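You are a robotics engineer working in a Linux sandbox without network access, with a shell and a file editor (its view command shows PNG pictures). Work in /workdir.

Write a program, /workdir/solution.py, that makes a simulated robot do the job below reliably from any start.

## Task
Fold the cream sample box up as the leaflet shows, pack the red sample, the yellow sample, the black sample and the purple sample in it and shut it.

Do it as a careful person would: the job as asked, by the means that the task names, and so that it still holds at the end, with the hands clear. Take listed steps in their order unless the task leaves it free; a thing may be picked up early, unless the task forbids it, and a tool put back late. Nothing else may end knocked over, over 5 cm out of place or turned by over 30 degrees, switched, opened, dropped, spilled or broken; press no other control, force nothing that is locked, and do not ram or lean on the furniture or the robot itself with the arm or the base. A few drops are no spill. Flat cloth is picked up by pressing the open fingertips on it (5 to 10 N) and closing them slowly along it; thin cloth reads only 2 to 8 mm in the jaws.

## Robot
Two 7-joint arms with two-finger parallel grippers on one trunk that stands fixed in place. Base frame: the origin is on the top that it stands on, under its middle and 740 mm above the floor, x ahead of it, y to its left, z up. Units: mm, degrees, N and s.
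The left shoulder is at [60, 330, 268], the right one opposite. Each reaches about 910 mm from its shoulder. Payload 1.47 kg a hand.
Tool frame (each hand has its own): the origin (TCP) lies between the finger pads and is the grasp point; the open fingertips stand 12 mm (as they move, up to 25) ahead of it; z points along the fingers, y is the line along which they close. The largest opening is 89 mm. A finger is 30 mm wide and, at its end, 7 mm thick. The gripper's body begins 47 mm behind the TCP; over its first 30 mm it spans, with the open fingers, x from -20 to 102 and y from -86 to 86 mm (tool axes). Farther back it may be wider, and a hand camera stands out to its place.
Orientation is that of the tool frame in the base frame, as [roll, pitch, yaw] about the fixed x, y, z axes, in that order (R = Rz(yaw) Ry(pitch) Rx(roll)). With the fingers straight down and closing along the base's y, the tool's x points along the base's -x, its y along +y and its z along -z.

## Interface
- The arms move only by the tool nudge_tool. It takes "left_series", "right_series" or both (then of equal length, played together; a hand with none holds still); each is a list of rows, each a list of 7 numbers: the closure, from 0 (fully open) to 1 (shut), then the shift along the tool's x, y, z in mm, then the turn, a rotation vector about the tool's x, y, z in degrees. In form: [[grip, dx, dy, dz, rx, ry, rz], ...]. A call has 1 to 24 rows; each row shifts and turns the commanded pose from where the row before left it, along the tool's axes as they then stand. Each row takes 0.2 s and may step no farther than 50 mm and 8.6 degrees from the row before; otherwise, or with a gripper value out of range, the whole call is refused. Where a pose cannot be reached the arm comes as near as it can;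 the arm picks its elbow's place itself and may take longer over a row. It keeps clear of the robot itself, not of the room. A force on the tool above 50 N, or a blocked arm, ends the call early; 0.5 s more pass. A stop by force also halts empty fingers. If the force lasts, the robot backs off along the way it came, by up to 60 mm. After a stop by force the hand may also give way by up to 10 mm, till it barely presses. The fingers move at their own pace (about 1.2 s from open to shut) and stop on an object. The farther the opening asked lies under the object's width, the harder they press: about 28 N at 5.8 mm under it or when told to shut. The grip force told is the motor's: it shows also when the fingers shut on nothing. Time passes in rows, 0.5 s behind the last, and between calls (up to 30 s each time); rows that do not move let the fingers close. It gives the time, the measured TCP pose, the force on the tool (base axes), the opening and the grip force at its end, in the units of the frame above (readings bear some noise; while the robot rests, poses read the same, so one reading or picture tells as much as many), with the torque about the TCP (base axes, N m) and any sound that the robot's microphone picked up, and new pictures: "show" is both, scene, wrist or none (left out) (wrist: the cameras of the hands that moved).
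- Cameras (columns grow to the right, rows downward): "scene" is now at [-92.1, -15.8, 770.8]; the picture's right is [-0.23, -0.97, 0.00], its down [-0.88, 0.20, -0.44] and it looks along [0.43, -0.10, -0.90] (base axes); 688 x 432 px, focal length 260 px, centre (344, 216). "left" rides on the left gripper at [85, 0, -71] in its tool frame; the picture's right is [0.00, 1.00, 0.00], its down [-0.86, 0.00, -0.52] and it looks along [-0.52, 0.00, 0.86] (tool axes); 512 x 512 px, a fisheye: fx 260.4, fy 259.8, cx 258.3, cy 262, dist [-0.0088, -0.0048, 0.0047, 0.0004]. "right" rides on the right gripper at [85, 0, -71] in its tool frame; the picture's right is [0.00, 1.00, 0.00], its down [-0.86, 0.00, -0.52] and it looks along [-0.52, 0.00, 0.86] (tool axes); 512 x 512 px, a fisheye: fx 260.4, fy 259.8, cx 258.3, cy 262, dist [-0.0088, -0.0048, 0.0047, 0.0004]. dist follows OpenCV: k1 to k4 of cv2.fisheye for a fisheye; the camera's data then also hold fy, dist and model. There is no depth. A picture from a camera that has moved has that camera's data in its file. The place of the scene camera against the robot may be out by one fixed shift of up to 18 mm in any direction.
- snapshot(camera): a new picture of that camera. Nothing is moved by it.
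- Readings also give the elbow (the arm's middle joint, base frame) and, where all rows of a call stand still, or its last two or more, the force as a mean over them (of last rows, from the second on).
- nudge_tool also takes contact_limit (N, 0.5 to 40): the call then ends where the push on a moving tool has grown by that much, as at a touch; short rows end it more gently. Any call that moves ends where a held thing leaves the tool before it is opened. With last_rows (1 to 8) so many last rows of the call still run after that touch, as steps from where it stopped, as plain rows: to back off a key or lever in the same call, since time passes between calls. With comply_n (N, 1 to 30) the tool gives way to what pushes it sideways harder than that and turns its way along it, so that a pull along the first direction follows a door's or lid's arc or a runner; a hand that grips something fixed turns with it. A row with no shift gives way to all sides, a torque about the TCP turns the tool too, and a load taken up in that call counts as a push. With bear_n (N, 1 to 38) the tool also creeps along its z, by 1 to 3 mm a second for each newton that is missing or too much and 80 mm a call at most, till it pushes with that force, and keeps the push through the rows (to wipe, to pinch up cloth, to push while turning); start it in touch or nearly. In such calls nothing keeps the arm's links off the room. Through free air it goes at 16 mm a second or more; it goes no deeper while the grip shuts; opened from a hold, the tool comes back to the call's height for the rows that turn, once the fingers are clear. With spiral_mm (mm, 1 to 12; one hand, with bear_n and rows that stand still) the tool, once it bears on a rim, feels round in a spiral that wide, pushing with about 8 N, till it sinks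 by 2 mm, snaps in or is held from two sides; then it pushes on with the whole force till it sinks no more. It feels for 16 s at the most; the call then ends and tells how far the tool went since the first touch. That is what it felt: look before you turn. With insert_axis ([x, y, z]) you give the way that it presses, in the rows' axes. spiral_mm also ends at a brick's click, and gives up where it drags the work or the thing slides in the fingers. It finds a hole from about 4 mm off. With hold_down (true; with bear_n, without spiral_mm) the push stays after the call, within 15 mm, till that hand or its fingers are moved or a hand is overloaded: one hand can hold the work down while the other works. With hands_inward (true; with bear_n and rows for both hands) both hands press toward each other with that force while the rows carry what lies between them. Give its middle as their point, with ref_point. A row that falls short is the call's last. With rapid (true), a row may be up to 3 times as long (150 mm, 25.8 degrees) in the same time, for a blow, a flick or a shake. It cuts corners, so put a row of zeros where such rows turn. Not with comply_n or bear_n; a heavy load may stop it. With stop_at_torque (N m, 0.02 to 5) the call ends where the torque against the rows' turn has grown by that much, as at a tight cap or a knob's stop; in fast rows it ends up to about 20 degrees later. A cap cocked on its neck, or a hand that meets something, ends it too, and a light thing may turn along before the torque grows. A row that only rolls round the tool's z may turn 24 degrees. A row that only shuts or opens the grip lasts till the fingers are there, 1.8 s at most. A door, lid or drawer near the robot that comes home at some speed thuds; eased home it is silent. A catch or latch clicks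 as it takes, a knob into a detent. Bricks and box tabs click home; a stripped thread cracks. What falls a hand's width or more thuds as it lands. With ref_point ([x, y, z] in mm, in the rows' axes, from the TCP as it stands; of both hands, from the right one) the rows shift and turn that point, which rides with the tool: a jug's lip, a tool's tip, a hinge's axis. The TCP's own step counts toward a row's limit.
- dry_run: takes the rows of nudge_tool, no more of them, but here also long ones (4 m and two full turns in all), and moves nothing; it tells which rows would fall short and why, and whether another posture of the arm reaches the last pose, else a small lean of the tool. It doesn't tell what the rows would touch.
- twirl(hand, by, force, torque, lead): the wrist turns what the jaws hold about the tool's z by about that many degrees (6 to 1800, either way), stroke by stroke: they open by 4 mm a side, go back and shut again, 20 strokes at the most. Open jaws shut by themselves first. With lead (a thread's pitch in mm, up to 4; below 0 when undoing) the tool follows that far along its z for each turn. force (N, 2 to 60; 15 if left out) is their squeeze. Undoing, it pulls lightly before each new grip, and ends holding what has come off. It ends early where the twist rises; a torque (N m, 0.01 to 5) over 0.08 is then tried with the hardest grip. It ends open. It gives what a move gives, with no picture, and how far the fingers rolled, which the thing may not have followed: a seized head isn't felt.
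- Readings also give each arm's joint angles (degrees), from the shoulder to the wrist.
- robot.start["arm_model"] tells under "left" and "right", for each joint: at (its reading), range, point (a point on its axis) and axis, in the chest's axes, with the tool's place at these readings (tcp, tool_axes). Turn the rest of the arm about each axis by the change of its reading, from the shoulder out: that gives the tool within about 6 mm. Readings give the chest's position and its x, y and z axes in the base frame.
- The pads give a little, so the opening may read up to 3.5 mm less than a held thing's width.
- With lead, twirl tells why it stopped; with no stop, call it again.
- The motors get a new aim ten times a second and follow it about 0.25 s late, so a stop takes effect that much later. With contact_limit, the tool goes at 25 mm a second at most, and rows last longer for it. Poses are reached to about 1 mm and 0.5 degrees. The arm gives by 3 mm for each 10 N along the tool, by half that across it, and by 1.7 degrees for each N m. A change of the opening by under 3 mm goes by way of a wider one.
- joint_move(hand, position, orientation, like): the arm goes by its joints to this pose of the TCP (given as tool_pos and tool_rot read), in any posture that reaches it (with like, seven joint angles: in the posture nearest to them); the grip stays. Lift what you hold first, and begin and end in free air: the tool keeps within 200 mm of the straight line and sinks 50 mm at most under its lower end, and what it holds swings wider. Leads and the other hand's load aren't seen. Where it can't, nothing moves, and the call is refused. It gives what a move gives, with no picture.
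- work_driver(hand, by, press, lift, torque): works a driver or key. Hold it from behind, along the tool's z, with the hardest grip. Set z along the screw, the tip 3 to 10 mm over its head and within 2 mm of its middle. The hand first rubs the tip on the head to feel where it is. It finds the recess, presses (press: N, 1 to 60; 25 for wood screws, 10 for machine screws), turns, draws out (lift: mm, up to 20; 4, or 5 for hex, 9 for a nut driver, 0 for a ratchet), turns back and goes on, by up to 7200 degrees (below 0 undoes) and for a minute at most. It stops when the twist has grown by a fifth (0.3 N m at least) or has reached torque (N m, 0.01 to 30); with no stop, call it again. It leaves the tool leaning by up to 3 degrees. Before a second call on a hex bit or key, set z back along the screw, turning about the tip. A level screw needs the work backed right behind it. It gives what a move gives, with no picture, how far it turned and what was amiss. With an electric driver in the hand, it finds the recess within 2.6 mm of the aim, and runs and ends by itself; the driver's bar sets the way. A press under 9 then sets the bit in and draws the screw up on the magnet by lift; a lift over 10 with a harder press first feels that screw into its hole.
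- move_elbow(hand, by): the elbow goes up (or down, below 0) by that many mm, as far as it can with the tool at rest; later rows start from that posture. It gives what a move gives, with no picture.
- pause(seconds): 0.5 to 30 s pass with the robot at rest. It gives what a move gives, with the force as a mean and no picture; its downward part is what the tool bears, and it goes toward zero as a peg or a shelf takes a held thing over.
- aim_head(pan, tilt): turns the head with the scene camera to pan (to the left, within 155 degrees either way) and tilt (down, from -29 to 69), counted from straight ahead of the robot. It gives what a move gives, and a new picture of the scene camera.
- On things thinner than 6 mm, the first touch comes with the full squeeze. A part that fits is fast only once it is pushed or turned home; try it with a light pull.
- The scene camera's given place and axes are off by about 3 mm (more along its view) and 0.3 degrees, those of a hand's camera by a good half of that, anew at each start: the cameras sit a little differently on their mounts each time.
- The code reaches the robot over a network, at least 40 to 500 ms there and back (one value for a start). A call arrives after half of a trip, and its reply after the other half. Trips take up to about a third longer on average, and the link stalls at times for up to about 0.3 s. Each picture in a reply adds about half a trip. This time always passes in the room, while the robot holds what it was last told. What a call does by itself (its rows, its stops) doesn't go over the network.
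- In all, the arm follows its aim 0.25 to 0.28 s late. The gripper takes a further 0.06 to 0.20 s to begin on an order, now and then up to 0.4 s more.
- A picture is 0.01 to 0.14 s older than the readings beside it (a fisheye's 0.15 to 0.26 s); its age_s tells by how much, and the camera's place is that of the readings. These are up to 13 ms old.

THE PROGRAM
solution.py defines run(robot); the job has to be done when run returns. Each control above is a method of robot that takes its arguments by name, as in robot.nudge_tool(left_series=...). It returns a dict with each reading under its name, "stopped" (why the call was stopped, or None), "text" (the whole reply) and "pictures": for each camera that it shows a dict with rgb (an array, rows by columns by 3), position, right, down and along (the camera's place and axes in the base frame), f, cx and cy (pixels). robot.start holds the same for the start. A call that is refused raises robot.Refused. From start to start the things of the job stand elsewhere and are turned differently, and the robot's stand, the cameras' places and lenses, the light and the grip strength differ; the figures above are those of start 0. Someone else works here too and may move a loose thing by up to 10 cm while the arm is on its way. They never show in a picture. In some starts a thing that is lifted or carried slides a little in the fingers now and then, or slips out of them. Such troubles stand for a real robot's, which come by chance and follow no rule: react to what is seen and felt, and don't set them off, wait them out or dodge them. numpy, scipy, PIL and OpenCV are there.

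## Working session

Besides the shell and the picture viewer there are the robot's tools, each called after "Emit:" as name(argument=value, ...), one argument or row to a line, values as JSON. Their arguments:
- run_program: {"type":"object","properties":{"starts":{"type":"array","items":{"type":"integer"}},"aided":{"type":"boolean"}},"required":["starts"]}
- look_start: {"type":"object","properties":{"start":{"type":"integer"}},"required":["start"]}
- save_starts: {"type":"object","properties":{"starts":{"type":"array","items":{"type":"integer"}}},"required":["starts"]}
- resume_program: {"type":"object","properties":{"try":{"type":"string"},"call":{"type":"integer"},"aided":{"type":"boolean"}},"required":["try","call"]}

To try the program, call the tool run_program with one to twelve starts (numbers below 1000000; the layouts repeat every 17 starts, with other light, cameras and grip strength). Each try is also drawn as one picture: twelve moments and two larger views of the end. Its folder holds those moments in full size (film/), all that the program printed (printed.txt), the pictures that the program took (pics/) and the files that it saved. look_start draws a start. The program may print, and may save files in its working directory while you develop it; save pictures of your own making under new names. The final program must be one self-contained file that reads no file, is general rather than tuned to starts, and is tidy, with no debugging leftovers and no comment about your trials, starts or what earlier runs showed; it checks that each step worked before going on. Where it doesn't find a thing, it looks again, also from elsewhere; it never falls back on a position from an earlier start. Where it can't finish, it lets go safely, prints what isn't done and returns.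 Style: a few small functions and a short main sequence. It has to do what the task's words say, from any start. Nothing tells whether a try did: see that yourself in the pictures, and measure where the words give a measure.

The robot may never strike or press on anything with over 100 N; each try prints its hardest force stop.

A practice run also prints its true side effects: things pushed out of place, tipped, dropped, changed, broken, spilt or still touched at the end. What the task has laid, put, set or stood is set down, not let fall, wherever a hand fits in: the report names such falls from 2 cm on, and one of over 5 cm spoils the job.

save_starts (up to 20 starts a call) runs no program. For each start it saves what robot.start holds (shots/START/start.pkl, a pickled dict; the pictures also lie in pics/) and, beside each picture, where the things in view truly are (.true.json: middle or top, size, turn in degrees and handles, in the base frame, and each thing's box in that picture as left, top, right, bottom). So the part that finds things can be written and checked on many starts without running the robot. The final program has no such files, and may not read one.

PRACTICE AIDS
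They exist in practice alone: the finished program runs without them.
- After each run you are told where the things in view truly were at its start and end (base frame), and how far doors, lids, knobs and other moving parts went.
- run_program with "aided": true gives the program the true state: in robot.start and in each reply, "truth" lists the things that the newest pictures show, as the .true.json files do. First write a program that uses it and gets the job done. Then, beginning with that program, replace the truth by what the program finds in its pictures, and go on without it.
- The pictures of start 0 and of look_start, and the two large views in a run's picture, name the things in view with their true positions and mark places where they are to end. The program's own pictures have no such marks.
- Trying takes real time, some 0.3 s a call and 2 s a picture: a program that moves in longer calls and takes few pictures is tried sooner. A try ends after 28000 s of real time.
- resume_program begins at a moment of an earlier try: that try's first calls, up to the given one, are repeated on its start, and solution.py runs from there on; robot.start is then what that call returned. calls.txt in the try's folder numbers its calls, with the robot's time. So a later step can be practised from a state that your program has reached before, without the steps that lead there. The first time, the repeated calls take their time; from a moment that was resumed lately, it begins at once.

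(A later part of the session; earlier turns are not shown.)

```bash
cd /workdir; cat dev/mk dev/debug.py dev/t1.py dev/br dev/lg dev/ed.py; cat /tmp/g3.py /tmp/g2.py /tmp/sd.py; ls runs | tail -15
```

```text
#!/bin/sh
# mk [state.pkl ...]
cd /workdir; cat src/*.py dev/debug.py dev/t1.py > solution.py
[ -n "$1" ] && python3 -c "
import sys,base64,zlib,pickle;print('import zlib;STATE=pickle.loads(zlib.decompress(base64.b64decode(%r)))'%base64.b64encode(zlib.compress(pickle.dumps({'states':[pickle.load(open(f,'rb')) for f in sys.argv[1:]]}),9)))" "$@" >> solution.py
python3 -m py_compile solution.py; wc -c solution.py; date

# ---- DEV ONLY
import pickle, time, json, base64
np.set_printoptions(suppress=True, linewidth=170, precision=1)
SHORT = {'left side':('side',-1),'right side':('side',1),'left front ear':('front ear',-1),'right front ear':('front ear',1),
 'left back ear':('back ear',-1),'right back ear':('back ear',1),'left lid wing':('wing',-1),'right lid wing':('wing',1),'lid flap':'flap',
 'lid':'lid','back wall':'back wall','front wall':'front wall','wall top':'wall top','inner wall':'inner wall'}
def abbr(n): return ''.join(w[0] for w in n.split()) if isinstance(n,str) else ('L' if n[1]<0 else 'R')+abbr(n[0])
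def true_state(tr):
    t={x['name']:x for x in tr or []};folds={};a=[];w=[]
    for k,n in SHORT.items():
        for name,x in t.items():
            if name.startswith('cream sample box') and (name[17:]==k or (k in('wall top','inner wall') and name.endswith(k))): folds[n]=x['now']
    if 'cream sample box' not in t: return None,folds
    b=t['cream sample box'];yaw=b['yaw'];a=[(0,0)];w=[b['centre'][:2]]
    for k,v in {'left side':(-86.5,0),'right side':(86.5,0),'front wall':(0,-66.5),'back wall':(0,66.5)}.items():
        if 'cream sample box '+k in t: a.append(v);w.append(t['cream sample box '+k]['pivot'][:2])
    a=np.array(a,float);w=np.array(w,float)
    if len(a)>3:
        A=a-a.mean(0);W=w-w.mean(0);y2=np.degrees(np.arctan2((A[:,0]*W[:,1]-A[:,1]*W[:,0]).sum(),(A*W).sum()));yaw+=np.clip(wrap(y2-yaw),-0.5,0.5)
    return np.array([*(w.mean(0)-turn(Z,yaw)[:2,:2]@a.mean(0)),yaw]),folds
def fstr(f): return ' '.join(f'{abbr(k)}={v:.0f}' for k,v in sorted(f.items(),key=lambda kv:abbr(kv[0])) if abs(v)>1.5)
LOG=open('log.txt','w')
def log(*a): print(*a,file=LOG,flush=True)
class Logged:
    def __init__(s,robot,n=0):
        s._r=robot;s.start=robot.start;s.Refused=robot.Refused;s.n=n;s.truth=None;s.t0=time.time();s.time=0;s.job=None
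    def __getattr__(s,name):
        def call(**kw):
            short={k[0] if k.endswith('series') else k:(len(v) if k.endswith('series') else np.round(v).tolist() if isinstance(v,list) else v) for k,v in kw.items()}
            try: r=getattr(s._r,name)(**kw)
            except s.Refused as e:
                log(f'#{s.n} {name} {short} REFUSED {e}');raise
            s.n+=1;s.time=r.get('time',s.time)
            if r.get('truth'): s.truth=r['truth']
            log(f'#{s.n} {name} {short} t={s.time} {r.get("stopped") or ""}')
            if name not in('snapshot','dry_run'):
                B=np.linalg.inv(s.job.frame) if s.job else np.eye(4)
                for h in('left','right'):
                    if h+'_tool_pos' in r and (h+'_series' in kw or kw.get('hand')==h or np.linalg.norm(r[h+'_force'])>2.5):
                        R=Rotation.from_euler('xyz',r[h+'_tool_rot'],degrees=True).as_matrix()
                        A=s.job.hands[h=='right'].aim.tool if s.job else np.eye(4);tip=r[h+'_tool_pos']+24.4*R[:,2]
                        log(f"    {h[0]} tip{carry(B,tip)} e{B[:3,:3]@(tip-carry(A,24.4*Z))} F{B[:3,:3]@r[h+'_force']} g{r[h+'_finger_gap']}/{r[h+'_finger_force']} q{np.round(r[h+'_joint angles']).astype(int)}")
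                for l in r['text'].split('\n'):
                    if any(k in l for k in('heard','out of reach','leant')): log('    | '+l[:300])
                if r.get('truth'):
                    p,f=true_state(r['truth']);log('      T',p,fstr(f))
            return r
        return call

class Enough(Exception): pass
STATE=None;STOP=lambda job:False;KEEP=True;BRIEF=[];RB=None
def note(*a):
    t=' '.join(str(x) for x in a);log('=====',t);BRIEF.append(t)
def _hook():
    global attempt,make_room,slide_box,run,print
    init,locate,survey,find,view,att,mr,sb,run0=Job.__init__,Job.locate,Job.survey,Job.find_sample,Job.view,attempt,make_room,slide_box,run
    keys=('place','folds','samples','done','offsets','tints','to_do','board','rolled')
    def init2(s,robot):
        if STATE: robot.start.setdefault('arm_model',STATE['arm_model'])
        init(s,robot);robot.job=s;s.skip=bool(STATE);s.views=[]
        if STATE:
            for k in keys:setattr(s,k,STATE[k])
            s.ground=Ground.__new__(Ground);s.ground.inside,s.ground.clear,s.ground.airy=(g.astype(float) for g in STATE['ground'])
            for h,(t,g) in zip(s.hands,STATE['aims']):h.aim=Spot(t,g)
    def err(s):
        p,f=true_state(s.robot.truth)
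        if p is None:return None
        e=carry(np.linalg.inv(placed(p)),[*s.place[:2],0]);e[2]=wrap(s.place[2]-p[2]);return e
    def view2(s,name):
        v=view(s,name);s.views.append(dict(name=name,pic=v.cam,tint=v.table_tint,truth=s.robot.truth,place=s.place.copy(),folds=dict(s.folds),n=s.robot.n))
        if KEEP:
            d=dict(s.views[-1]);d['pic']={k:x for k,x in v.cam.items() if k!='rgb'};d['png']=cv2.imencode('.png',v.cam['rgb'])[1]
            with open('views.pkl','ab') as f:pickle.dump(d,f)
        s.views=s.views[-3:];return v
    def locate2(s,views):
        m=locate(s,views);e=err(s);log('   LOOK',[v.name[0] for v in views],'moved',round(m,1),'err',e,'|',fstr(s.folds))
        if e is not None and np.linalg.norm(e)>4:note('ERR',e)
        return m
    def survey2(s):
        if s.skip:s.skip=False;return
        survey(s);note('survey',s.place.round(),'err',err(s));log(s.samples,s.offsets)
    def find2(s,hand,colour):
        m=find(s,hand,colour);t=[x for x in s.robot.truth or[] if x['name']==colour+' sample']
        log('   SAMPLE',colour,round(m,1),s.samples[colour],t and (t[0]['centre'],t[0]['tilt']));return m
    def att2(job,stages):
        pickle.dump({**{k:getattr(job,k) for k in keys},'n':job.robot.n,'arm_model':job.robot.start['arm_model'],'aims':[tuple(h.aim) for h in job.hands],
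            'ground':[np.clip(np.round(g),-120,120).astype(np.int8) for g in(job.ground.inside,job.ground.clear,job.ground.airy)]},open(f'state{job.robot.n}.pkl','wb'))
        if STOP(job):raise Enough
        job.cur=None;n=job.robot.n
        try:att(job,stages)
        finally:
            f=true_state(job.robot.truth)[1];c=job.cur
            if c:note(f'#{n} {c[0]}',*(f'{abbr(k)}={job.folds.get(k,0):.0f}/{f.get(k,-1):.0f}' for k in(c[1].outcomes or[[]])[0]))
    def mr2(job,stages):
        step,way,first=mr(job,stages);room=max(r[0] for r,_,_ in options(job,step,job.frame[None]))
        job.cur=(f"{list(first)[-1].name[0]}{room:.0f} {'' if step.outcomes else step.title}",step);log('===== BEGIN',step.title,job.cur[0],job.place);return step,way,first
    def sb2(job,hand,grip,path):
        log('===== SLIDE',hand.name,grip.tool[:3,3],grip.tool[:3,0],path[-1]);sb(job,hand,grip,path);note('slide',hand.name[0],path[-1].round().astype(int),(job.place-path[-1]).round().astype(int))
    pr=print
    def print2(*a,**k):
        if k:return pr(*a,**k)
        note(*(str(x)[:110] for x in a))
    def run2(robot):
        global STATE
        if not robot.start['time']:STATE=None
        elif STATE and 'states' in STATE:STATE=min(STATE['states'],key=lambda s:np.abs(s['aims'][0][0][:3,3]-robot.start['left_tool_pos']).sum()+np.abs(s['aims'][1][0][:3,3]-robot.start['right_tool_pos']).sum())
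        robot=Logged(robot,STATE['n'] if STATE else 0)
        try:run0(robot)
        except Enough:pass
        except Exception:
            import traceback;note(traceback.format_exc()[-600:])
        note(f't={robot.time} real={time.time()-robot.t0:.0f}',fstr(true_state(robot.truth)[1]));open('brief.txt','w').write('\n'.join(BRIEF)+'\n');pr(BRIEF[-1])
    Job.__init__,Job.locate,Job.survey,Job.find_sample,Job.view,attempt,make_room,slide_box,run,print=init2,locate2,survey2,find2,view2,att2,mr2,sb2,run2,print2
_hook()
_call=Logged.__getattr__
def _capped(s,name):
    if s.time>1700 or s.n>1300:raise Enough
    return _call(s,name)
Logged.__getattr__=_capped
STOP=lambda job:job.robot.time>1450 or sum('Setback' in b for b in BRIEF)>=7
#!/bin/sh
# br RUN... : briefs, one line each
for r in "$@"; do echo "== $r"; sed -e 's/Setback: /!/' -e 's/stopped in row/row/' -e 's/the force on the tool passed its limit at/F/' -e 's/ (the readings.*//' -e 's/ [LR][fb]e=-20[^ ]*//g' -e 's/  */ /g' -e 's/\[ /[/g' -e 's/fw=\([0-9]*\)\/\([-0-9]*\) wt=\([0-9]*\)\/\([-0-9]*\) iw=\([0-9]*\)\/\([-0-9]*\)/FW \1,\3,\5|\2,\4,\6/' /workdir/runs/$r/brief.txt | cut -c1-80 | uniq -c | sed 's/^ *1 //;s/^ *//' | tr '\n' ';'; echo; done
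#!/bin/sh
# lg RUN 'title' N : the Nth attempt of a step, short
awk -v N=$3 -v T="BEGIN $2" '/BEGIN|SLIDE/{on=0} index($0,T){n++; on=(n==N)} on' /workdir/runs/$1/log.txt | grep -v "snapshot" | sed -e 's/ q\[.*//' -e 's/nudge_tool //' -e "s/'position.*//" -e 's/  */ /g' -e 's/\[ /[/g' | python3 -c "
import sys,re
prev={};out=''
for l in sys.stdin:
    l=l.rstrip()
    if l.startswith(' T '):
        cur=dict(re.findall(r'(\w+)=(-?\d+)',l));m=re.search(r'\[.*\]',l);cur['']=m[0] if m else ''
        l=' T '+' '.join((k+'=' if k else '')+v for k,v in cur.items() if prev.get(k)!=v);prev|=cur
    out+=('\n' if l[:1] in '#=' else '')+l[:130]
print(out)"
def sub(f,*pairs):
    f='/workdir/'+f;s=open(f).read()
    for a,b in zip(pairs[::2],pairs[1::2]):
        assert s.count(a)==1,(f,a,s.count(a));s=s.replace(a,b)
    open(f,'w').write(s)
def cut(f,a,b,new):
    f='/workdir/'+f;s=open(f).read();i=s.index(a);j=s.index(b,i) if b else len(s);open(f,'w').write(s[:i]+new+s[j:])
A,B,C,D,E,F,G='src/a_geometry.py src/b_vision.py src/c_hands.py src/d_folding.py src/e_packing.py src/f_planning.py src/g_job.py'.split()
exec(open('/tmp/g2.py').read().split("if __name__")[0])
exec(open('/tmp/p1.py').read().split("if __name__")[0].split('\n',4)[4])
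for run in sys.argv[1:]:
    job,VV=load(run);t=time.time()
    print(run,''.join(x.replace('\n   ',' ')+' ' for x in plan(job)),round(time.time()-t))
exec(open('/workdir/dev/off.py').read())
class FakeRobot:
    start=pickle.load(open('/workdir/shots/0/start.pkl','rb'))
def load(run,n=9):
    out=[]
    with open(f'/workdir/runs/{run}/views.pkl','rb') as f:
        for _ in range(n):
            d=pickle.load(f);d['pic']['rgb']=cv2.imdecode(d['png'],1);out.append(d)
    f=sorted(glob.glob(f'/workdir/runs/{run}/state*.pkl'),key=lambda s:int(re.findall(r'state(\d+)',s)[0]))[0]
    S=pickle.load(open(f,'rb'));job=Job(FakeRobot);job.place=S['place'];job.samples=S['samples']
    VV=[View(d['name'],corrected(d['pic'],S['offsets'][d['name']]),S['tints'][d['name']]) for d in out[1:]]
    job.ground=Ground(VV,outlines(job.place,{}),np.median(list(job.samples.values()),axis=0));return job,VV
if __name__=='__main__':
  ims=[]
  for run in ('084_start2','084_start9'):
    job,VV=load(run)
    t=sum((cv2.morphologyEx(v.evidence, cv2.MORPH_CLOSE, np.ones((5, 5))) < -0.5).astype(int) for v in VV)
    ims.append(np.uint8(np.clip(t*60,0,255))[:,:300].T[::-1,::-1])
    st=remaining(job)
    for dy in (0,-30,30):
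        print(run,'yaw',job.place[2]+dy);ys=np.arange(270,-240,-30);print('    ',*(f'{y:5d}' for y in ys))
        for x in range(330,80,-30):
            fr=placed(np.array([(x,y,job.place[2]+dy) for y in ys],float))
            r=np.max([room for s in st[0] for room,*_ in options(job,s,fr)],axis=0);c=box_room(job,fr)
            print(f'{x:4d}',*(f'{a:4.0f}{"*" if b<-4 else " "}' for a,b in zip(np.clip(r,-99,99),c)))
  cv2.imwrite('/tmp/g1.png',cv2.resize(np.vstack(ims),None,fx=1.6,fy=1.6))
import re,glob,sys
for f in sorted(sum([glob.glob(f'/workdir/runs/{p}/log.txt') for p in sys.argv[1:]],[])):
    out=[];cur={}
    for l in open(f):
        if l.strip().startswith('T '): cur|=dict(re.findall(r'(\w+)=(-?\d+)',l))
        if 'BEGIN' in l or 'SLIDE' in l:
            if cur.get('Ls') or cur.get('Rs'):
                t=l[6:].split('[')[0].replace('BEGIN ','').strip()
                if 'SLIDE' in l: t='sl'+t[6]+l.split('[')[1].split()[0]
                out.append(f"({cur.get('Ls')},{cur.get('Rs')}) "+t)
            if 'back ear' in l: break
    print(f.split('/')[3],' '.join(out))
086_start29
086_start30
086_start32
087_start19
087_start20
087_start24
087_start25
087_start28
087_start31
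087_start32
087_start33
087_start34
087_start35
087_start39
087_start47
```

```bash
cd /workdir; python3 /tmp/sd.py '087_*' | cut -c1-330
```

```text
087_start19 (20,None) sll-3.8 (20,None) sll-3.5 (20,None) sll-3.4 (20,None) sll-3.4 (20,None) sll-3.4 (20,None) right side l8 (20,90) sll87. (20,90) left side r23 (89,90) left front ear r17 (90,90) right front ear l11 (90,82) sll87. (90,90) front wall r12 (91,90) right back ear l54
087_start20 (None,88) sll87. (None,88) left side r42 (89,88) left front ear r61 (89,88) right front ear l20 (89,89) sll87. (89,89) front wall r28 (90,90) right back ear r53
087_start24 (None,89) sll87. (None,89) left side l43 (86,89) right front ear r29 (86,79) right front ear r30 (86,90) right front ear r27 (86,90) left front ear l19 (87,90) front wall l28 (89,90) left back ear l54
087_start25 (88,None) sll-87. (88,None) right side l20 (88,89) left front ear r69 (89,89) right front ear l26 (89,89) sll87. (89,89) front wall l25 (90,90) left back ear r58
087_start28 (86,None) sll-87. (86,None) right side r26 (86,90) left front ear l55 (87,90) right front ear r12 (87,79) front wall l5 (89,89) left back ear l28
087_start31 (88,None) sll-87. (88,None) right side r23 (88,90) left front ear l54 (88,90) right front ear r15 (88,91) front wall l12 (88,91) front wall l3 (88,91) sll87. (88,89) front wall r21 (89,90) left back ear l52
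087_start32 (88,None) sll-87. (89,None) right side l23 (88,89) left front ear r52 (78,89) right front ear l50 (78,82) front wall r26 (78,82) front wall r3 (89,89) sll87. (89,90) right back ear l27
087_start33 (88,None) sll-87. (89,None) right side l23 (88,91) left front ear r98 (89,91) right front ear l48 (89,91) sll87. (89,89) front wall r22 (89,91) right back ear r13
087_start34 (None,90) sll87. (None,89) left side r20 (87,89) left front ear r63 (88,89) right front ear l30 (88,90) sll87. (88,89) front wall r21 (89,90) left back ear l18
087_start35 (None,88) sll87. (None,89) left side r32 (89,88) left front ear r90 (78,88) right front ear l21 (78,89) sll87. (78,89) front wall r28 (82,89) front wall r3 (89,89) right back ear r56
087_start39 (None,89) sll87. (None,89) left side l33 (89,89) left front ear l30 (78,89) right front ear r27 (78,78) front wall l37 (80,81) front wall r18 (89,89) right back ear r63
087_start47 (89,None) right side l5 (89,89) left front ear r71 (89,89) right front ear l49 (89,78) sll87. (89,90) front wall r24 (89,89) left back ear l30
```

```bash
cd /workdir; dev/lg 087_start39 'left front ear' 1 | tail -12; dev/lg 087_start39 'right front ear' 1 | tail -9; dev/lg 087_start34 'left front ear' 1 | tail -9;  dev/lg 087_start33 'right front ear' 1 | tail -9
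```

```text
#128 {'r': 2} t=209.8 r tip[43.8 27.8 5.5] e[-0.1 1.3 3.5] F[2. -1.9 8.6] g0.0/18.3 T 
#129 {'r': 2} t=210.9 r tip[43.7 27.9 5.4] e[-0.4 3. 6.5] F[2.8 -0.2 11.2] g0.0/18.1 T 
#130 {'r': 2} t=212.0 r tip[43.8 28. 5.3] e[-0.6 3.8 8.3] F[3.8 -0.8 15.2] g0.0/17.9 T [391. 11. -82.5] LOOK ['l'] moved 0.5 err [-0.1 0.2 -0. ] | Lbe=-20 Lfe=-20 Ls=88 Rbe=-20 Rfe=-20 Rs=88
#132 {'l': 5} t=214.1 l tip[-128.4 -63.6 13.2] e[0.3 -1.1 0.2] F[-0.8 -0.3 0.4] g0.0/19.2 r tip[43.3 28.1 5.3] e[-0.8 3.8 8.3] F[3.4 -1.3 15.3] g0.0/18.1 T [391. 11.2 -82.7]
#133 {'l': 15} t=217.8 l tip[-56.7 -35.4 12.9] e[0.1 -0.2 -0.1] F[0.7 0.1 -0.2] g0.0/19.3 r tip[43.3 28.1 5.3] e[-0.8 3.8 8.3] F[3.3 -0.2 14.7] g0.0/17.7 T Lfe=155 Ls=78
#134 pause {'seconds': 4} t=222.5 r tip[43.3 28.1 5.4] e[-0.9 3.8 8.4] F[2.4 -0.3 14.5] g0.0/18.0 T Lfe=154
#135 {'l': 12} t=225.6 l tip[-111.9 -25.1 35. ] e[0.1 -0.1 -0. ] F[-0.1 0.7 0.2] g0.0/19.1 r tip[43.4 28.1 5.4] e[-0.9 3.8 8.4] F[2.6 -0.2 15. ] g0.0/18.8 T Lfe=89 [391. 11.4 -82.7]
#136 {'l': 5} t=227.2 l tip[-93. -23.8 37. ] e[-1.5 1.2 2. ] F[-5. 0.2 6. ] g0.0/19.8 r tip[43.4 28.1 5.4] e[-0.9 3.8 8.4] F[2. -0.5 14.1] g0.0/18.0 T Ls=92
#137 pause {'seconds': 3} t=230.9 l tip[-92.8 -23.8 37. ] e[-1.3 1.2 2. ] F[-4.9 0.2 5.6] g0.0/19.1 r tip[43.4 28.1 5.4] e[-0.9 3.8 8.4] F[2.6 -0.3 13.8] g0.0/17.6 T 
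#138 {'l': 4} t=232.4 l tip[-111.5 -25.1 34.4] e[0.5 -0.1 -0.6] F[-0.4 0.3 -0.2] g0.0/19.6 r tip[43.4 28.1 5.4] e[-0.9 3.8 8.4] F[2.8 -0.8 14.2] g0.0/18.2 T Lbe=-24 Ls=78
#139 {'l': 5, 'r': 5} t=234.1 l tip[-111.2 -24.2 111.4] e[0.3 0.9 0.3] F[0.6 -0.5 0.3] g0.0/19.7 r tip[43.2 26.6 110.8] e[-0.2 -1.5 -0.3] F[0. 0. 0.1] g0.0/15.1 T [390. 10.8 -82.7] LOOK ['r', 'l'] moved 1.2 err [-1.5 0.6 0.1] | Lbe=-20 Lfe=90 Ls=88 Rbe=-20 Rfe=-20 Rs=88
===== #121 l30 Lfe=90/89
#152 {'r': 5} t=249.9 l tip[-43. 28.9 5.2] e[1. 3. 7.5] F[-2.5 -1.5 15.5] g0.0/17.7 r tip[128.1 -63.6 11.9] e[-0.6 -1.1 -1.1] F[0. 0.2 -0.5] g0.0/15.8 T 
#153 {'r': 15} t=253.6 l tip[-42.9 28.7 5.3] e[1.1 3. 7.6] F[-4.1 -1.3 14.7] g0.0/17.7 r tip[57.1 -34.7 13.8] e[0.4 0.4 0.8] F[0.2 -0.4 -0.2] g0.0/15.5 T Rfe=154 Rs=78 [390. 10.6 -82.7]
#154 pause {'seconds': 4} t=258.3 l tip[-42.9 28.8 5.3] e[1.3 3.1 7.6] F[-2.3 -0.8 14.8] g0.0/17.7 T Rfe=153
#155 {'r': 12} t=261.5 l tip[-42.9 28.7 5.3] e[1.4 3.1 7.6] F[-3.4 -1.2 15.1] g0.0/17.6 r tip[112.4 -25.6 35.7] e[0.4 -0.6 0.7] F[-0.4 0.7 -0.5] g0.0/15.5 T Rfe=89
#156 {'r': 5} t=263.2 l tip[-43. 28.8 5.3] e[1.4 3.1 7.6] F[-2.4 -0.4 15.1] g0.0/18.1 r tip[93.8 -24.7 36.8] e[2.3 0.3 1.8] F[5.8 -2.2 7. ] g0.0/15.5 T Rs=92
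#157 pause {'seconds': 3} t=266.9 l tip[-43.1 28.9 5.3] e[1.3 3.2 7.6] F[-2.1 -0.7 14.3] g0.0/18.6 r tip[93.7 -24.6 36.8] e[2.2 0.4 1.8] F[5.9 -2.3 6.2] g0.0/15.4 T 
#158 {'r': 4} t=268.3 l tip[-43. 28.8 5.3] e[1.3 3.2 7.6] F[-2.5 -0.7 15.5] g0.0/17.9 r tip[111.9 -25.3 34.2] e[-0.1 -0.3 -0.8] F[-0.5 -0.3 0.4] g0.0/15.9 T Rs=78
#159 {'l': 5, 'r': 5} t=270.0 l tip[-42.9 28.9 111.1] e[0.1 0.1 0. ] F[0.8 -1. -0.1] g0.0/19.6 r tip[112. -25.6 111.3] e[0.2 -0.3 0.2] F[0. -0.5 0.2] g0.0/15.7 T [389. 10.8 -82.7] LOOK ['l', 'r'] moved 1.5 err [0.3 0.9 0.1] | Lbe=-20 Lfe=90 Ls=88 Rbe=-20 Rfe=90 Rs=88
===== #141 r27 Rfe=90/89
#122 {'r': 5} t=201.7 l tip[43.6 26.9 2.8] e[-2.2 0.9 5.9] F[3.8 -0.3 16.2] g0.0/22.7 r tip[-127.4 -63.8 14.3] e[1.4 -1.3 1.2] F[0.2 -0.2 0. ] g0.1/22.1 T 
#123 {'r': 15} t=205.3 l tip[43.5 26.9 2.8] e[-2.4 0.9 5.9] F[2.9 -0. 16. ] g0.0/22.4 r tip[-55.1 -34.5 12.6] e[1.6 0.7 -0.5] F[1.3 -0.1 0.3] g0.1/22.4 T Lfe=154 Ls=78 [277.8 -94.6 127.4]
#124 pause {'seconds': 4} t=209.8 l tip[43.6 26.9 2.8] e[-2.4 1. 5.9] F[2.2 -0.3 14.2] g0.0/23.0 T [278. -94.6 127.3]
#125 {'r': 12} t=212.8 l tip[43.5 26.9 2.8] e[-2.6 1. 5.9] F[2.9 0.2 14.8] g0.0/22.8 r tip[-112. -24.4 35.6] e[0. 0.6 0.5] F[0.6 0.7 0.1] g0.1/22.1 T Lfe=89 Ls=79
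#126 {'r': 5} t=214.4 l tip[44.4 26.6 3.1] e[-1.9 0.6 6.1] F[5.1 -1.1 17.7] g0.0/22.4 r tip[-95.4 -26.1 36.1] e[-3.9 -1.1 1.1] F[-10.6 -2.3 -1.8] g0.1/21.6 T Ls=92 [278. -93.2 127.7]
#127 pause {'seconds': 3} t=218.0 l tip[44.3 27.3 3. ] e[-1.2 1.1 6. ] F[5.6 0.3 17.6] g0.0/22.1 r tip[-95.6 -25.6 35.9] e[-3.4 -0.9 0.9] F[-8.6 -1.1 -1.8] g0.1/22.0 T [277.4 -93. 128.1]
#128 {'r': 4} t=219.3 l tip[43.5 27. 2.8] e[-1.4 1.2 5.8] F[5. 1.3 17.4] g0.0/22.3 r tip[-111.7 -25.5 34.4] e[0.3 -0.5 -0.7] F[-0. 0.3 -0.5] g0.1/22.1 T Ls=88
#129 {'l': 5, 'r': 5} t=220.9 l tip[44.2 27.1 110.4] e[0.6 0.2 -0.7] F[0.1 -0.5 0.3] g0.0/22.9 r tip[-111.6 -25.8 111.6] e[-0. -0.1 0.5] F[0.3 0.8 0. ] g0.1/22.7 T [277.4 -92.8 128. ] LOOK ['l', 'r'] moved 1.9 err [-0.4 0.8 -0.1] | Lbe=-20 Lfe=90 Ls=88 Rbe=-20 Rfe=-20 Rs=88
===== #111 r63 Lfe=90/89
#126 {'l': 5} t=238.8 l tip[127.8 -64.2 12.8] e[-0.9 -1.7 -0.3] F[0.1 -1. 0. ] g0.0/20.1 r tip[-44. 27.5 5.2] e[-0.7 -2.7 6.4] F[-2.4 1.1 14.3] g0.0/19.0 T 
#127 {'l': 15} t=242.6 l tip[56.7 -34.6 12.5] e[-0.1 0.5 -0.5] F[0.1 1.3 0.2] g0.0/20.4 r tip[-43.9 27.6 5.2] e[-0.6 -2.7 6.4] F[-1.5 1.6 13.1] g0.0/19.0 T Rfe=156 Rs=80 [323.8 -54.4 97.5]
#128 pause {'seconds': 4} t=247.4 r tip[-43.9 27.5 5.2] e[-0.5 -2.8 6.4] F[-2.1 1.1 14.2] g0.0/19.2 T 
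#129 {'l': 12} t=250.6 l tip[113.2 -23.6 34.1] e[1.2 1.4 -1. ] F[0.2 -0.4 -0.5] g0.0/21.0 r tip[-43.9 27.6 5.2] e[-0.4 -2.8 6.4] F[-1.1 1.7 14.7] g0.0/19.1 T Rbe=-31 Rfe=90 [324. -54.4 97.5]
#130 {'l': 5} t=252.5 l tip[96.6 -26.6 34.5] e[5.1 -1.6 -0.5] F[10. -2. 2.5] g0.0/20.2 r tip[-45.1 27.7 5.3] e[-1.4 -2.7 6.5] F[-4.4 2.3 15.1] g0.0/18.7 T Rs=92 [324.8 -56. 96.9]
#131 pause {'seconds': 3} t=256.2 l tip[97.2 -26.9 34.5] e[4.6 -1.7 -0.5] F[9.3 -3.5 2.4] g0.0/19.7 r tip[-44.5 27.7 5.2] e[-1.8 -2.6 6.4] F[-5.4 0.3 15.8] g0.0/19.3 T [324.6 -56. 96.9]
#132 {'l': 4} t=257.9 l tip[112.8 -25.3 34.1] e[0.8 -0.3 -0.9] F[-0.1 0.7 0.4] g0.0/20.6 r tip[-43.8 27.7 5.3] e[-1.6 -2.5 6.5] F[-5.1 -0. 15.5] g0.0/18.8 T Rs=91
#133 {'l': 5, 'r': 5} t=259.6 l tip[113.9 -25. 111.4] e[1.4 0.3 0.3] F[0.5 0. 0.8] g0.0/20.2 r tip[-45.5 28.3 111.2] e[-1.4 0.7 0.2] F[-0.8 -0.4 -0.5] g0.0/20.1 T [323. -56. 96.7] LOOK ['r', 'l'] moved 2.0 err [0.8 -0.3 -0. ] | Lbe=-20 Lfe=90 Ls=88 Rbe=-20 Rfe=90 Rs=88
===== #116 l48 Rfe=90/90
```

```bash
cd /workdir; for r in 19 24 39 47 34; do echo == $r; awk '/SLIDE/{on=1} /BEGIN/{on=0; n++} on && n==0' runs/087_start$r/log.txt | grep -E "SLIDE|bear_n|slide|tip" | grep -A1 -E "SLIDE|bear_n|slide" | grep -v '^--' | sed -e 's/ q\[.*//' -e 's/nudge_tool //' -e 's/  */ /g' -e "s/'bear_n': 8, 'contact_limit': 25//" | cut -c1-120 | head -24; done
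```

```text
== 19
===== SLIDE left [-3.1 -5.1 30.3] [-0.5 -0.8 -0.2] [212.3 28.3 64. ]
 l tip[ -0. 0.9 110.9] e[-278.2 191. -189.1] F[ 0.5 -0.3 0. ] g88.7/0.1
#28 {'l': 19, } t=51.3 stopped in row 12 (left hand): the force on the tool changed by as much as was asked; the command
 l tip[-9.6 -3.2 6.5] e[35.3 25.4 -0.1] F[0.3 0.3 2.4] g0.2/17.6
===== slide l [212 28 64] [-46 125 0]
===== SLIDE left [-3.2 -5. 30.3] [-0.5 -0.8 -0.2] [211.3 18.1 63.8]
 l tip[ 0.2 0.2 111.3] e[1. 0.2 0. ] F[-0.8 0.9 -0.2] g0.2/20.0
#35 {'l': 19, } t=60.5 stopped in row 15 (left hand): the force on the tool changed by as much as was asked; the command
 l tip[-22.7 -10.5 6.4] e[23.2 17.9 -0.2] F[ 0.2 -0.1 0.7] g0.2/18.3
===== slide l [211 18 64] [-45 114 0]
===== SLIDE left [-3.4 -4.8 30.3] [-0.6 -0.8 -0.2] [196.5 11.9 63.3]
 l tip[ 0.3 0.4 111.6] e[3.9 2. 0.3] F[-0.1 -0.2 -0.4] g0.2/19.7
#42 {'l': 19, } t=69.3 stopped in row 13 (left hand): the force on the tool changed by as much as was asked; the command
 l tip[-16.3 -7.9 6.4] e[32.9 17.1 -0.2] F[0.8 0.5 2.5] g0.2/18.4
===== slide l [197 12 63] [-30 104 0]
===== SLIDE left [-3.5 -4.8 30.3] [-0.6 -0.8 -0.2] [196.9 11.2 63. ]
 l tip[ 0.2 -0.3 111. ] e[ 1.9 -0.4 -0.3] F[-0.2 0.4 -0.7] g0.2/19.7
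#49 {'l': 19, } t=78.9 stopped in row 17 (left hand): the force on the tool changed by as much as was asked; the command
 l tip[-33.5 -14.6 6.5] e[14.9 9.4 -0.1] F[-0.7 1.6 3. ] g0.2/17.7
===== slide l [197 11 63] [-30 80 -1]
===== SLIDE left [-3.7 -4.6 30.3] [-0.6 -0.8 -0.2] [196.7 15.8 62.4]
 l tip[ 0. 0.4 111.2] e[10.5 4.2 -0.1] F[-0.1 0. 0.9] g0.2/19.8
#56 {'l': 20, } t=87.6 stopped in row 12 (left hand): the force on the tool changed by as much as was asked; the command
 l tip[-7.7 -2.5 6.4] e[38.2 26.7 -0.2] F[0.2 0.7 2.3] g0.2/17.6
== 24
===== SLIDE left [ 4.8 3.4 30.3] [ 0.8 0.6 -0.2] [432.5 -5.1 262.1]
 l tip[ 0.1 0. 111.2] e[ 239.1 -266.9 -188.8] F[-0.4 -0.6 -0.3] g88.6/0.0
#27 {'l': 24, } t=50.2 stopped in row 12 (left hand): the force on the tool changed by as much as was asked; the command
 l tip[ 7.6 11.4 6.3] e[-38.4 -49.5 -0.3] F[-0.2 0.1 0. ] g0.0/17.6
===== slide l [433 -5 262] [-262 127 0]
===== SLIDE left [ 4.8 3.4 30.3] [ 0.8 0.6 -0.2] [425.1 1.6 262.3]
 l tip[ 0.1 -0.3 111.4] e[-0.4 -3. 0.1] F[-0. 0.3 0.6] g0.0/18.1
#34 {'l': 23, } t=58.8 stopped in row 13 (left hand): the force on the tool changed by as much as was asked; the command
 l tip[11.5 12.1 6.5] e[-34.8 -46.9 -0.1] F[-0.7 -0.3 0.8] g0.0/15.7
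===== slide l [425 2 262] [-246 110 0]
===== SLIDE left [ 4.8 3.5 30.3] [ 0.8 0.6 -0.2] [389.3 21.7 262.7]
 l tip[ -0.3 -0.3 110.7] e[-3.2 -3.3 -0.6] F[ 0.2 0.1 -0.4] g0.0/18.1
#41 {'l': 24, } t=67.0 stopped in row 11 (left hand): the force on the tool changed by as much as was asked; the command
 l tip[4.9 4.8 6.4] e[-41.3 -55.6 -0.2] F[-0.2 0.1 1.5] g0.0/16.3
===== slide l [389 22 263] [-205 84 0]
===== SLIDE left [ 4.8 3.5 30.3] [ 0.8 0.6 -0.2] [424.2 1.1 262.9]
 l tip[-0.2 0.6 36.7] e[-0.2 0.6 0. ] F[ 0.7 0.4 -0.6] g0.0/18.0
#47 {'l': 23, } t=74.5 stopped in row 11 (left hand): the force on the tool changed by as much as was asked; the command
 l tip[5.4 9.7 6.5] e[-41.8 -50.4 -0.1] F[-1. -0.2 2. ] g0.0/16.5
===== slide l [424 1 263] [-234 100 0]
===== SLIDE left [ 4.8 3.5 30.3] [ 0.8 0.6 -0.2] [384.7 25.6 263.1]
 l tip[ 0.2 -0.3 111.8] e[-0.2 -4. 0.5] F[-0.5 0.3 -0.2] g0.0/17.9
#54 {'l': 24, } t=83.0 stopped in row 12 (left hand): the force on the tool changed by as much as was asked; the command
 l tip[ 6.3 10.7 6.5] e[-40.9 -49.8 -0.1] F[-0.4 -0.6 1.9] g0.0/16.4
== 39
===== SLIDE left [ 5.8 1.4 30.3] [ 0.9 0.2 -0.2] [407.6 19.8 284.1]
 l tip[ -0.2 -0.4 110.9] e[ 127.8 -333.9 -189.1] F[-0.5 0.8 -0.2] g88.7/0.1
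#27 {'l': 21, } t=52.7 stopped in row 14 (left hand): the force on the tool changed by as much as was asked; the command
 l tip[14.9 13.6 6.6] e[-33.1 -30.4 -0. ] F[ 0.2 -0.9 1.5] g0.0/18.0
===== slide l [408 20 284] [-225 95 0]
===== SLIDE left [ 5.7 1.5 30.3] [ 0.9 0.3 -0.2] [407.5 24.6 284.5]
 l tip[ 0. 0.2 111.4] e[-1.4 -1.1 0.1] F[-0.8 0.5 0. ] g0.0/19.6
#34 {'l': 21, } t=62.5 stopped in row 15 (left hand): the force on the tool changed by as much as was asked; the command
 l tip[19.7 18.9 6.5] e[-28.6 -24.6 -0.1] F[-0.1 0.9 1.5] g0.0/17.7
===== slide l [407 25 285] [-207 78 1]
===== SLIDE left [ 5.7 1.7 30.3] [ 0.9 0.3 -0.2] [395.8 12.3 285.2]
 l tip[ -0.3 0.4 111.2] e[-3.7 -3.7 -0.1] F[-0.2 0.1 -0.7] g0.0/19.7
#41 {'l': 21, } t=71.7 stopped in row 12 (left hand): the force on the tool changed by as much as was asked; the command
 l tip[9.1 6.8 6.7] e[-33.4 -37.7 0.1] F[ 0.8 0.1 -0.7] g0.0/19.3
===== slide l [396 12 285] [-184 83 0]
===== SLIDE left [ 5.7 1.8 30.3] [ 0.9 0.3 -0.2] [406.5 20. 285.5]
 l tip[ -0.4 0.4 111.6] e[-0.1 2.3 0.3] F[ 0.9 -1. 0.3] g0.0/20.2
#48 {'l': 21, } t=80.8 stopped in row 12 (left hand): the force on the tool changed by as much as was asked; the command
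 l tip[9.4 8.1 6.3] e[-34.3 -36. -0.3] F[-1. 0.7 1.8] g0.0/17.9
===== slide l [406 20 286] [-187 69 0]
===== SLIDE left [ 5.6 1.8 30.3] [ 0.9 0.3 -0.2] [399.8 13.6 285.8]
 l tip[ 0.1 -0.1 110.9] e[-0.7 -1.7 -0.4] F[0. 0.5 0.1] g0.0/19.3
#55 {'l': 20, } t=91.7 stopped in row 20 (left hand): the force on the tool changed by as much as was asked; the command
 l tip[35.9 42.4 6.6] e[-1.8 -3.2 -0. ] F[0.7 0.6 3.8] g0.0/18.0
== 47
===== SLIDE left [-5.2 -2.8 30.3] [-0.9 -0.5 -0.2] [330.7 -26.6 84.6]
 l tip[ 0.2 0.6 111.1] e[-350. 232.9 -188.9] F[0.9 0.9 0. ] g88.8/0.1
#27 {'l': 21, } t=49.3 stopped in row 7 (left hand): the force on the tool changed by as much as was asked; the commande
 l tip[-1.2 -1.5 6.5] e[23.5 55.6 -0.1] F[ 0.3 -0.1 0.8] g0.0/22.4
===== slide l [331 -27 85] [-134 29 0]
===== SLIDE left [-5.2 -2.8 30.3] [-0.9 -0.5 -0.2] [331.3 -28.1 84.5]
 l tip[-0.8 0.7 36.3] e[-0.8 0.7 -0.4] F[-0.7 0.1 0.3] g0.0/22.6
#33 {'l': 21, } t=57.2 stopped in row 13 (left hand): the force on the tool changed by as much as was asked; the command
 l tip[ -7.3 -11.1 6.5] e[17.6 45.2 -0.1] F[ 0.6 -0.2 0.6] g0.0/22.3
===== slide l [331 -28 84] [-126 24 0]
===== SLIDE left [-5.2 -2.9 30.3] [-0.8 -0.5 -0.2] [325.1 -34.2 84.4]
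 l tip[ 0.1 -0.2 111.6] e[2. 1.8 0.3] F[ 0.5 -0.1 0.1] g0.0/23.1
#40 {'l': 21, } t=65.9 stopped in row 12 (left hand): the force on the tool changed by as much as was asked; the command
 l tip[-4.8 -8.5 6.6] e[19.2 47.7 -0. ] F[ 0.6 -1.1 1.6] g0.0/22.2
===== slide l [325 -34 84] [-112 24 0]
===== SLIDE left [-5.1 -2.9 30.3] [-0.8 -0.5 -0.2] [332.7 -24.8 84.3]
 l tip[ 0.5 -0. 110.8] e[ 0.9 0.8 -0.5] F[0.7 0.4 0.1] g0.0/22.6
#47 {'l': 20, } t=76.8 
 l tip[-12.7 -54.9 6.3] e[-0.2 0.6 -0.3] F[-1.9 4. 8.4] g0.0/21.7
#48 {'l': 19, } t=81.2 
 l tip[ -6.4 -109.6 6.1] e[ 0.6 -0.4 -0.5] F[-0.4 3.9 9.1] g0.0/22.4
#49 {'l': 15, } t=84.8 
 l tip[ -2.5 -146. 6.2] e[ 1. -1. -0.4] F[-0.3 2.9 9.4] g0.0/21.8
===== slide l [333 -25 84] [-15 0 2]
== 34
===== SLIDE right [-5. -3.1 30.3] [-0.8 -0.5 -0.2] [335.7 -57.9 198.8]
 r tip[ 0.1 0.1 110.9] e[ 210.7 -232.2 -189.1] F[0.2 0.3 0.8] g88.6/0.0
#27 {'r': 20, } t=49.5 stopped in row 12 (right hand): the force on the tool changed by as much as was asked; the comman
 r tip[-8. 2.1 6.6] e[49.5 3.5 -0. ] F[0.6 0.5 1.3] g0.1/22.3
===== slide r [336 -58 199] [-142 -121 0]
===== SLIDE left [ 0.4 5.9 30.3] [ 0.1 1. -0.2] [343.8 -43.8 198.3]
 r tip[-204.9 226.6 300.3] e[-204.8 226.6 189. ] F[-1.3 -1. -0.1] g0.1/21.9
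#36 {'l': 20, } t=65.7 
 l tip[-53.8 4. 6.3] e[ 2.9 0.8 -0.4] F[3.2 0.4 6.8] g0.0/22.0
#37 {'l': 24, } t=71.1 
 l tip[-126.3 -32. 6.4] e[-1.3 -1.1 -0.2] F[2.9 1.5 7.2] g0.0/22.2
#38 {'l': 23, } t=76.3 
 l tip[-194.6 -66.4 6.6] e[-1.2 -1.4 -0. ] F[1.9 0.7 6.1] g0.0/21.9
===== slide l [344 -44 198] [-33 -48 -2]
===== SLIDE left [-1.5 5.7 30.3] [-0.2 0.9 -0.2] [341. -47.3 195.9]
 l tip[ -0.2 0. 111.2] e[54.9 26.7 -0.1] F[ 0.1 0.4 -0.1] g0.0/22.5
#45 {'l': 21, } t=86.9 
 l tip[-47.3 -37.3 6.3] e[ 1.7 1. -0.4] F[2. 1.4 6.3] g0.0/22.2
#46 {'l': 10, } t=89.5 
 l tip[-50.9 -43.6 6.2] e[-0.3 0.5 -0.4] F[1.8 2.5 7.3] g0.0/22.0
===== slide l [341 -47 196] [ 0 -4 0]
```

```bash
cd /workdir; grep -c leant runs/08[4-7]*/log.txt | grep -v ':0'; awk '/BEGIN right front ear/{n++} n>=1 && n<=3' runs/087_start24/log.txt | grep -E "^#|BEGIN| r tip|leant|=====" | grep -v snapshot | sed -e 's/nudge_tool //' -e 's/  */ /g' -e 's/ e\[[^]]*\]//' -e 's/ g[0-9.]*\/[0-9.]*//' -e "s/'position.*'like'//" -e "s/'orient.*//" | cut -c1-150 | head -60
```

```text
runs/086_start24/log.txt:6
runs/087_start24/log.txt:3
===== BEGIN right front ear r29 [367.2 5.7 225. ]
#150 joint_move {'hand': 'right', : [7.0, -10.0, 55.0, 140.0, 0.0, 55.0, 107.0], 
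 r tip[128.8 -62.3 111.3] F[-0.9 0.2 -0.7] q[ 27 -32 37 161 26 37 87]
#151 joint_move {'hand': 'left', : [17.0, -10.0, 17.0, 140.0, 0.0, 55.0, 80.0], 
#154 {'l': 4} t=232.6 
#155 {'l': 5} t=234.2 
#156 {'l': 2} t=235.2 
#157 {'l': 2} t=236.2 
#158 {'l': 2} t=237.2 
#160 {'r': 5} t=239.2 
 r tip[129.1 -62.4 13.6] F[-0.5 -0.9 -0.1] q[ 12 -8 54 166 14 9 98]
#161 {'r': 15} t=242.8 
 r tip[ 56.5 -34.7 13.3] F[ 0.1 -0.1 0.1] q[ -9 11 56 151 -40 15 129]
#162 pause {'seconds': 4} t=247.4 
#163 {'r': 12} t=251.1 stopped in row 11 (right hand): the arm was blocked (forearm on something outside); the commanded pose is now the measured one
 r tip[103.8 -39. 63.5] F[0.7 0.3 0.5] q[-72 22 121 159 -45 28 132]
 | the right forearm leant on something, up to 58 N
#164 {'l': 5, 'r': 5} t=252.8 stopped in row 2 (right hand): the arm was blocked (forearm on something outside); the commanded pose is now the measure
 r tip[ 95.4 -47.9 70.7] F[ 0.6 -0.4 -0.4] q[-70 22 121 157 -44 30 132]
 | the right forearm leant on something, up to 34 N
===== #149 r29 Rfe=-20/89
===== Setback: stopped in row 2 (right hand): the arm was blocked (forearm on something outside); the commanded pose is now t
#165 {'l': 4, 'r': 4} t=253.9 stopped in row 3 (right hand): the arm was blocked (forearm on something outside); the commanded pose is now the measure
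 r tip[ 95.4 -47.5 87.3] F[ 0.5 -0.6 0.5] q[-71 26 124 156 -44 35 132]
 | the right forearm leant on something, up to 23 N
===== BEGIN right front ear r30 [367.8 6.3 225. ]
#166 joint_move {'hand': 'right', : [7.0, -10.0, 55.0, 140.0, 0.0, 55.0, -73.0], 
 r tip[128.5 -62.2 110.9] F[-0.8 -0.2 -0.3] q[ 31 -30 33 161 22 36 -90]
#167 joint_move {'hand': 'left', : [18.0, -10.0, 17.0, 140.0, 0.0, 55.0, -11.0], 
===== #165 r30 Rfe=-20/89
===== BEGIN right front ear r27 [404.6 -4.7 239.1]
#170 joint_move {'hand': 'right', : [-9.0, -10.0, 55.0, 140.0, 0.0, 55.0, 76.0], 
 r tip[129.2 -62.6 110.8] F[0. 0.4 0.1] q[ 26 -29 23 162 22 36 61]
#171 joint_move {'hand': 'left', : [22.0, -10.0, 11.0, 140.0, 0.0, 55.0, 1.0], 
#174 {'l': 4} t=268.9 
#175 {'l': 4} t=270.4 
#176 {'l': 2} t=271.4 
#177 {'l': 2} t=272.4 
#178 {'l': 2} t=273.4 
#180 {'r': 5} t=275.3 
 r tip[129.2 -62.3 12.7] F[-0.4 0. -0.2] q[ 26 -5 26 166 24 9 59]
#181 {'r': 15} t=278.9 
 r tip[ 56. -35.4 13. ] F[-1. -0.6 0. ] q[ 14 8 30 151 -4 11 78]
#182 pause {'seconds': 4} t=283.5 
#183 {'r': 12} t=286.5 
 r tip[111.2 -24.7 35.7] F[-0.7 -0.3 0.7] q[ 21 -6 23 160 20 16 56]
#184 {'r': 5} t=288.1 
 r tip[ 96.4 -25.2 34.3] F[10.6 -1.1 6.4] q[ 20 -4 24 158 16 16 60]
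#185 pause {'seconds': 3} t=291.7 
 r tip[ 97.7 -25.9 34.4] F[11.2 -0.8 6.2] q[ 20 -4 24 158 16 16 60]
#186 {'r': 4} t=293.1 
 r tip[111.4 -25. 34.7] F[-0.5 0.5 0.8] q[ 21 -6 24 160 20 15 56]
#187 {'l': 5, 'r': 5} t=294.8 
 r tip[112.5 -24.4 111.1] F[-0.1 1.2 -0.6] q[ 21 -22 22 157 20 34 57]
===== #169 r27 Rfe=90/90
===== BEGIN left front ear l19 [402.6 -2.6 238.5]
#190 joint_move {'hand': 'left', : [-16.0, -10.0, 37.0, 140.0, 0.0, 55.0, -11.0], 
#191 joint_move {'hand': 'right', : [-19.0, -10.0, 55.0, 140.0, 0.0, 55.0, -112.0], 
 r tip[ 45.2 28.3 111.3] F[0.5 0.2 0.1] q[ 0 -6 38 142 14 33 -122]
#194 {'r': 4} t=303.3 
```

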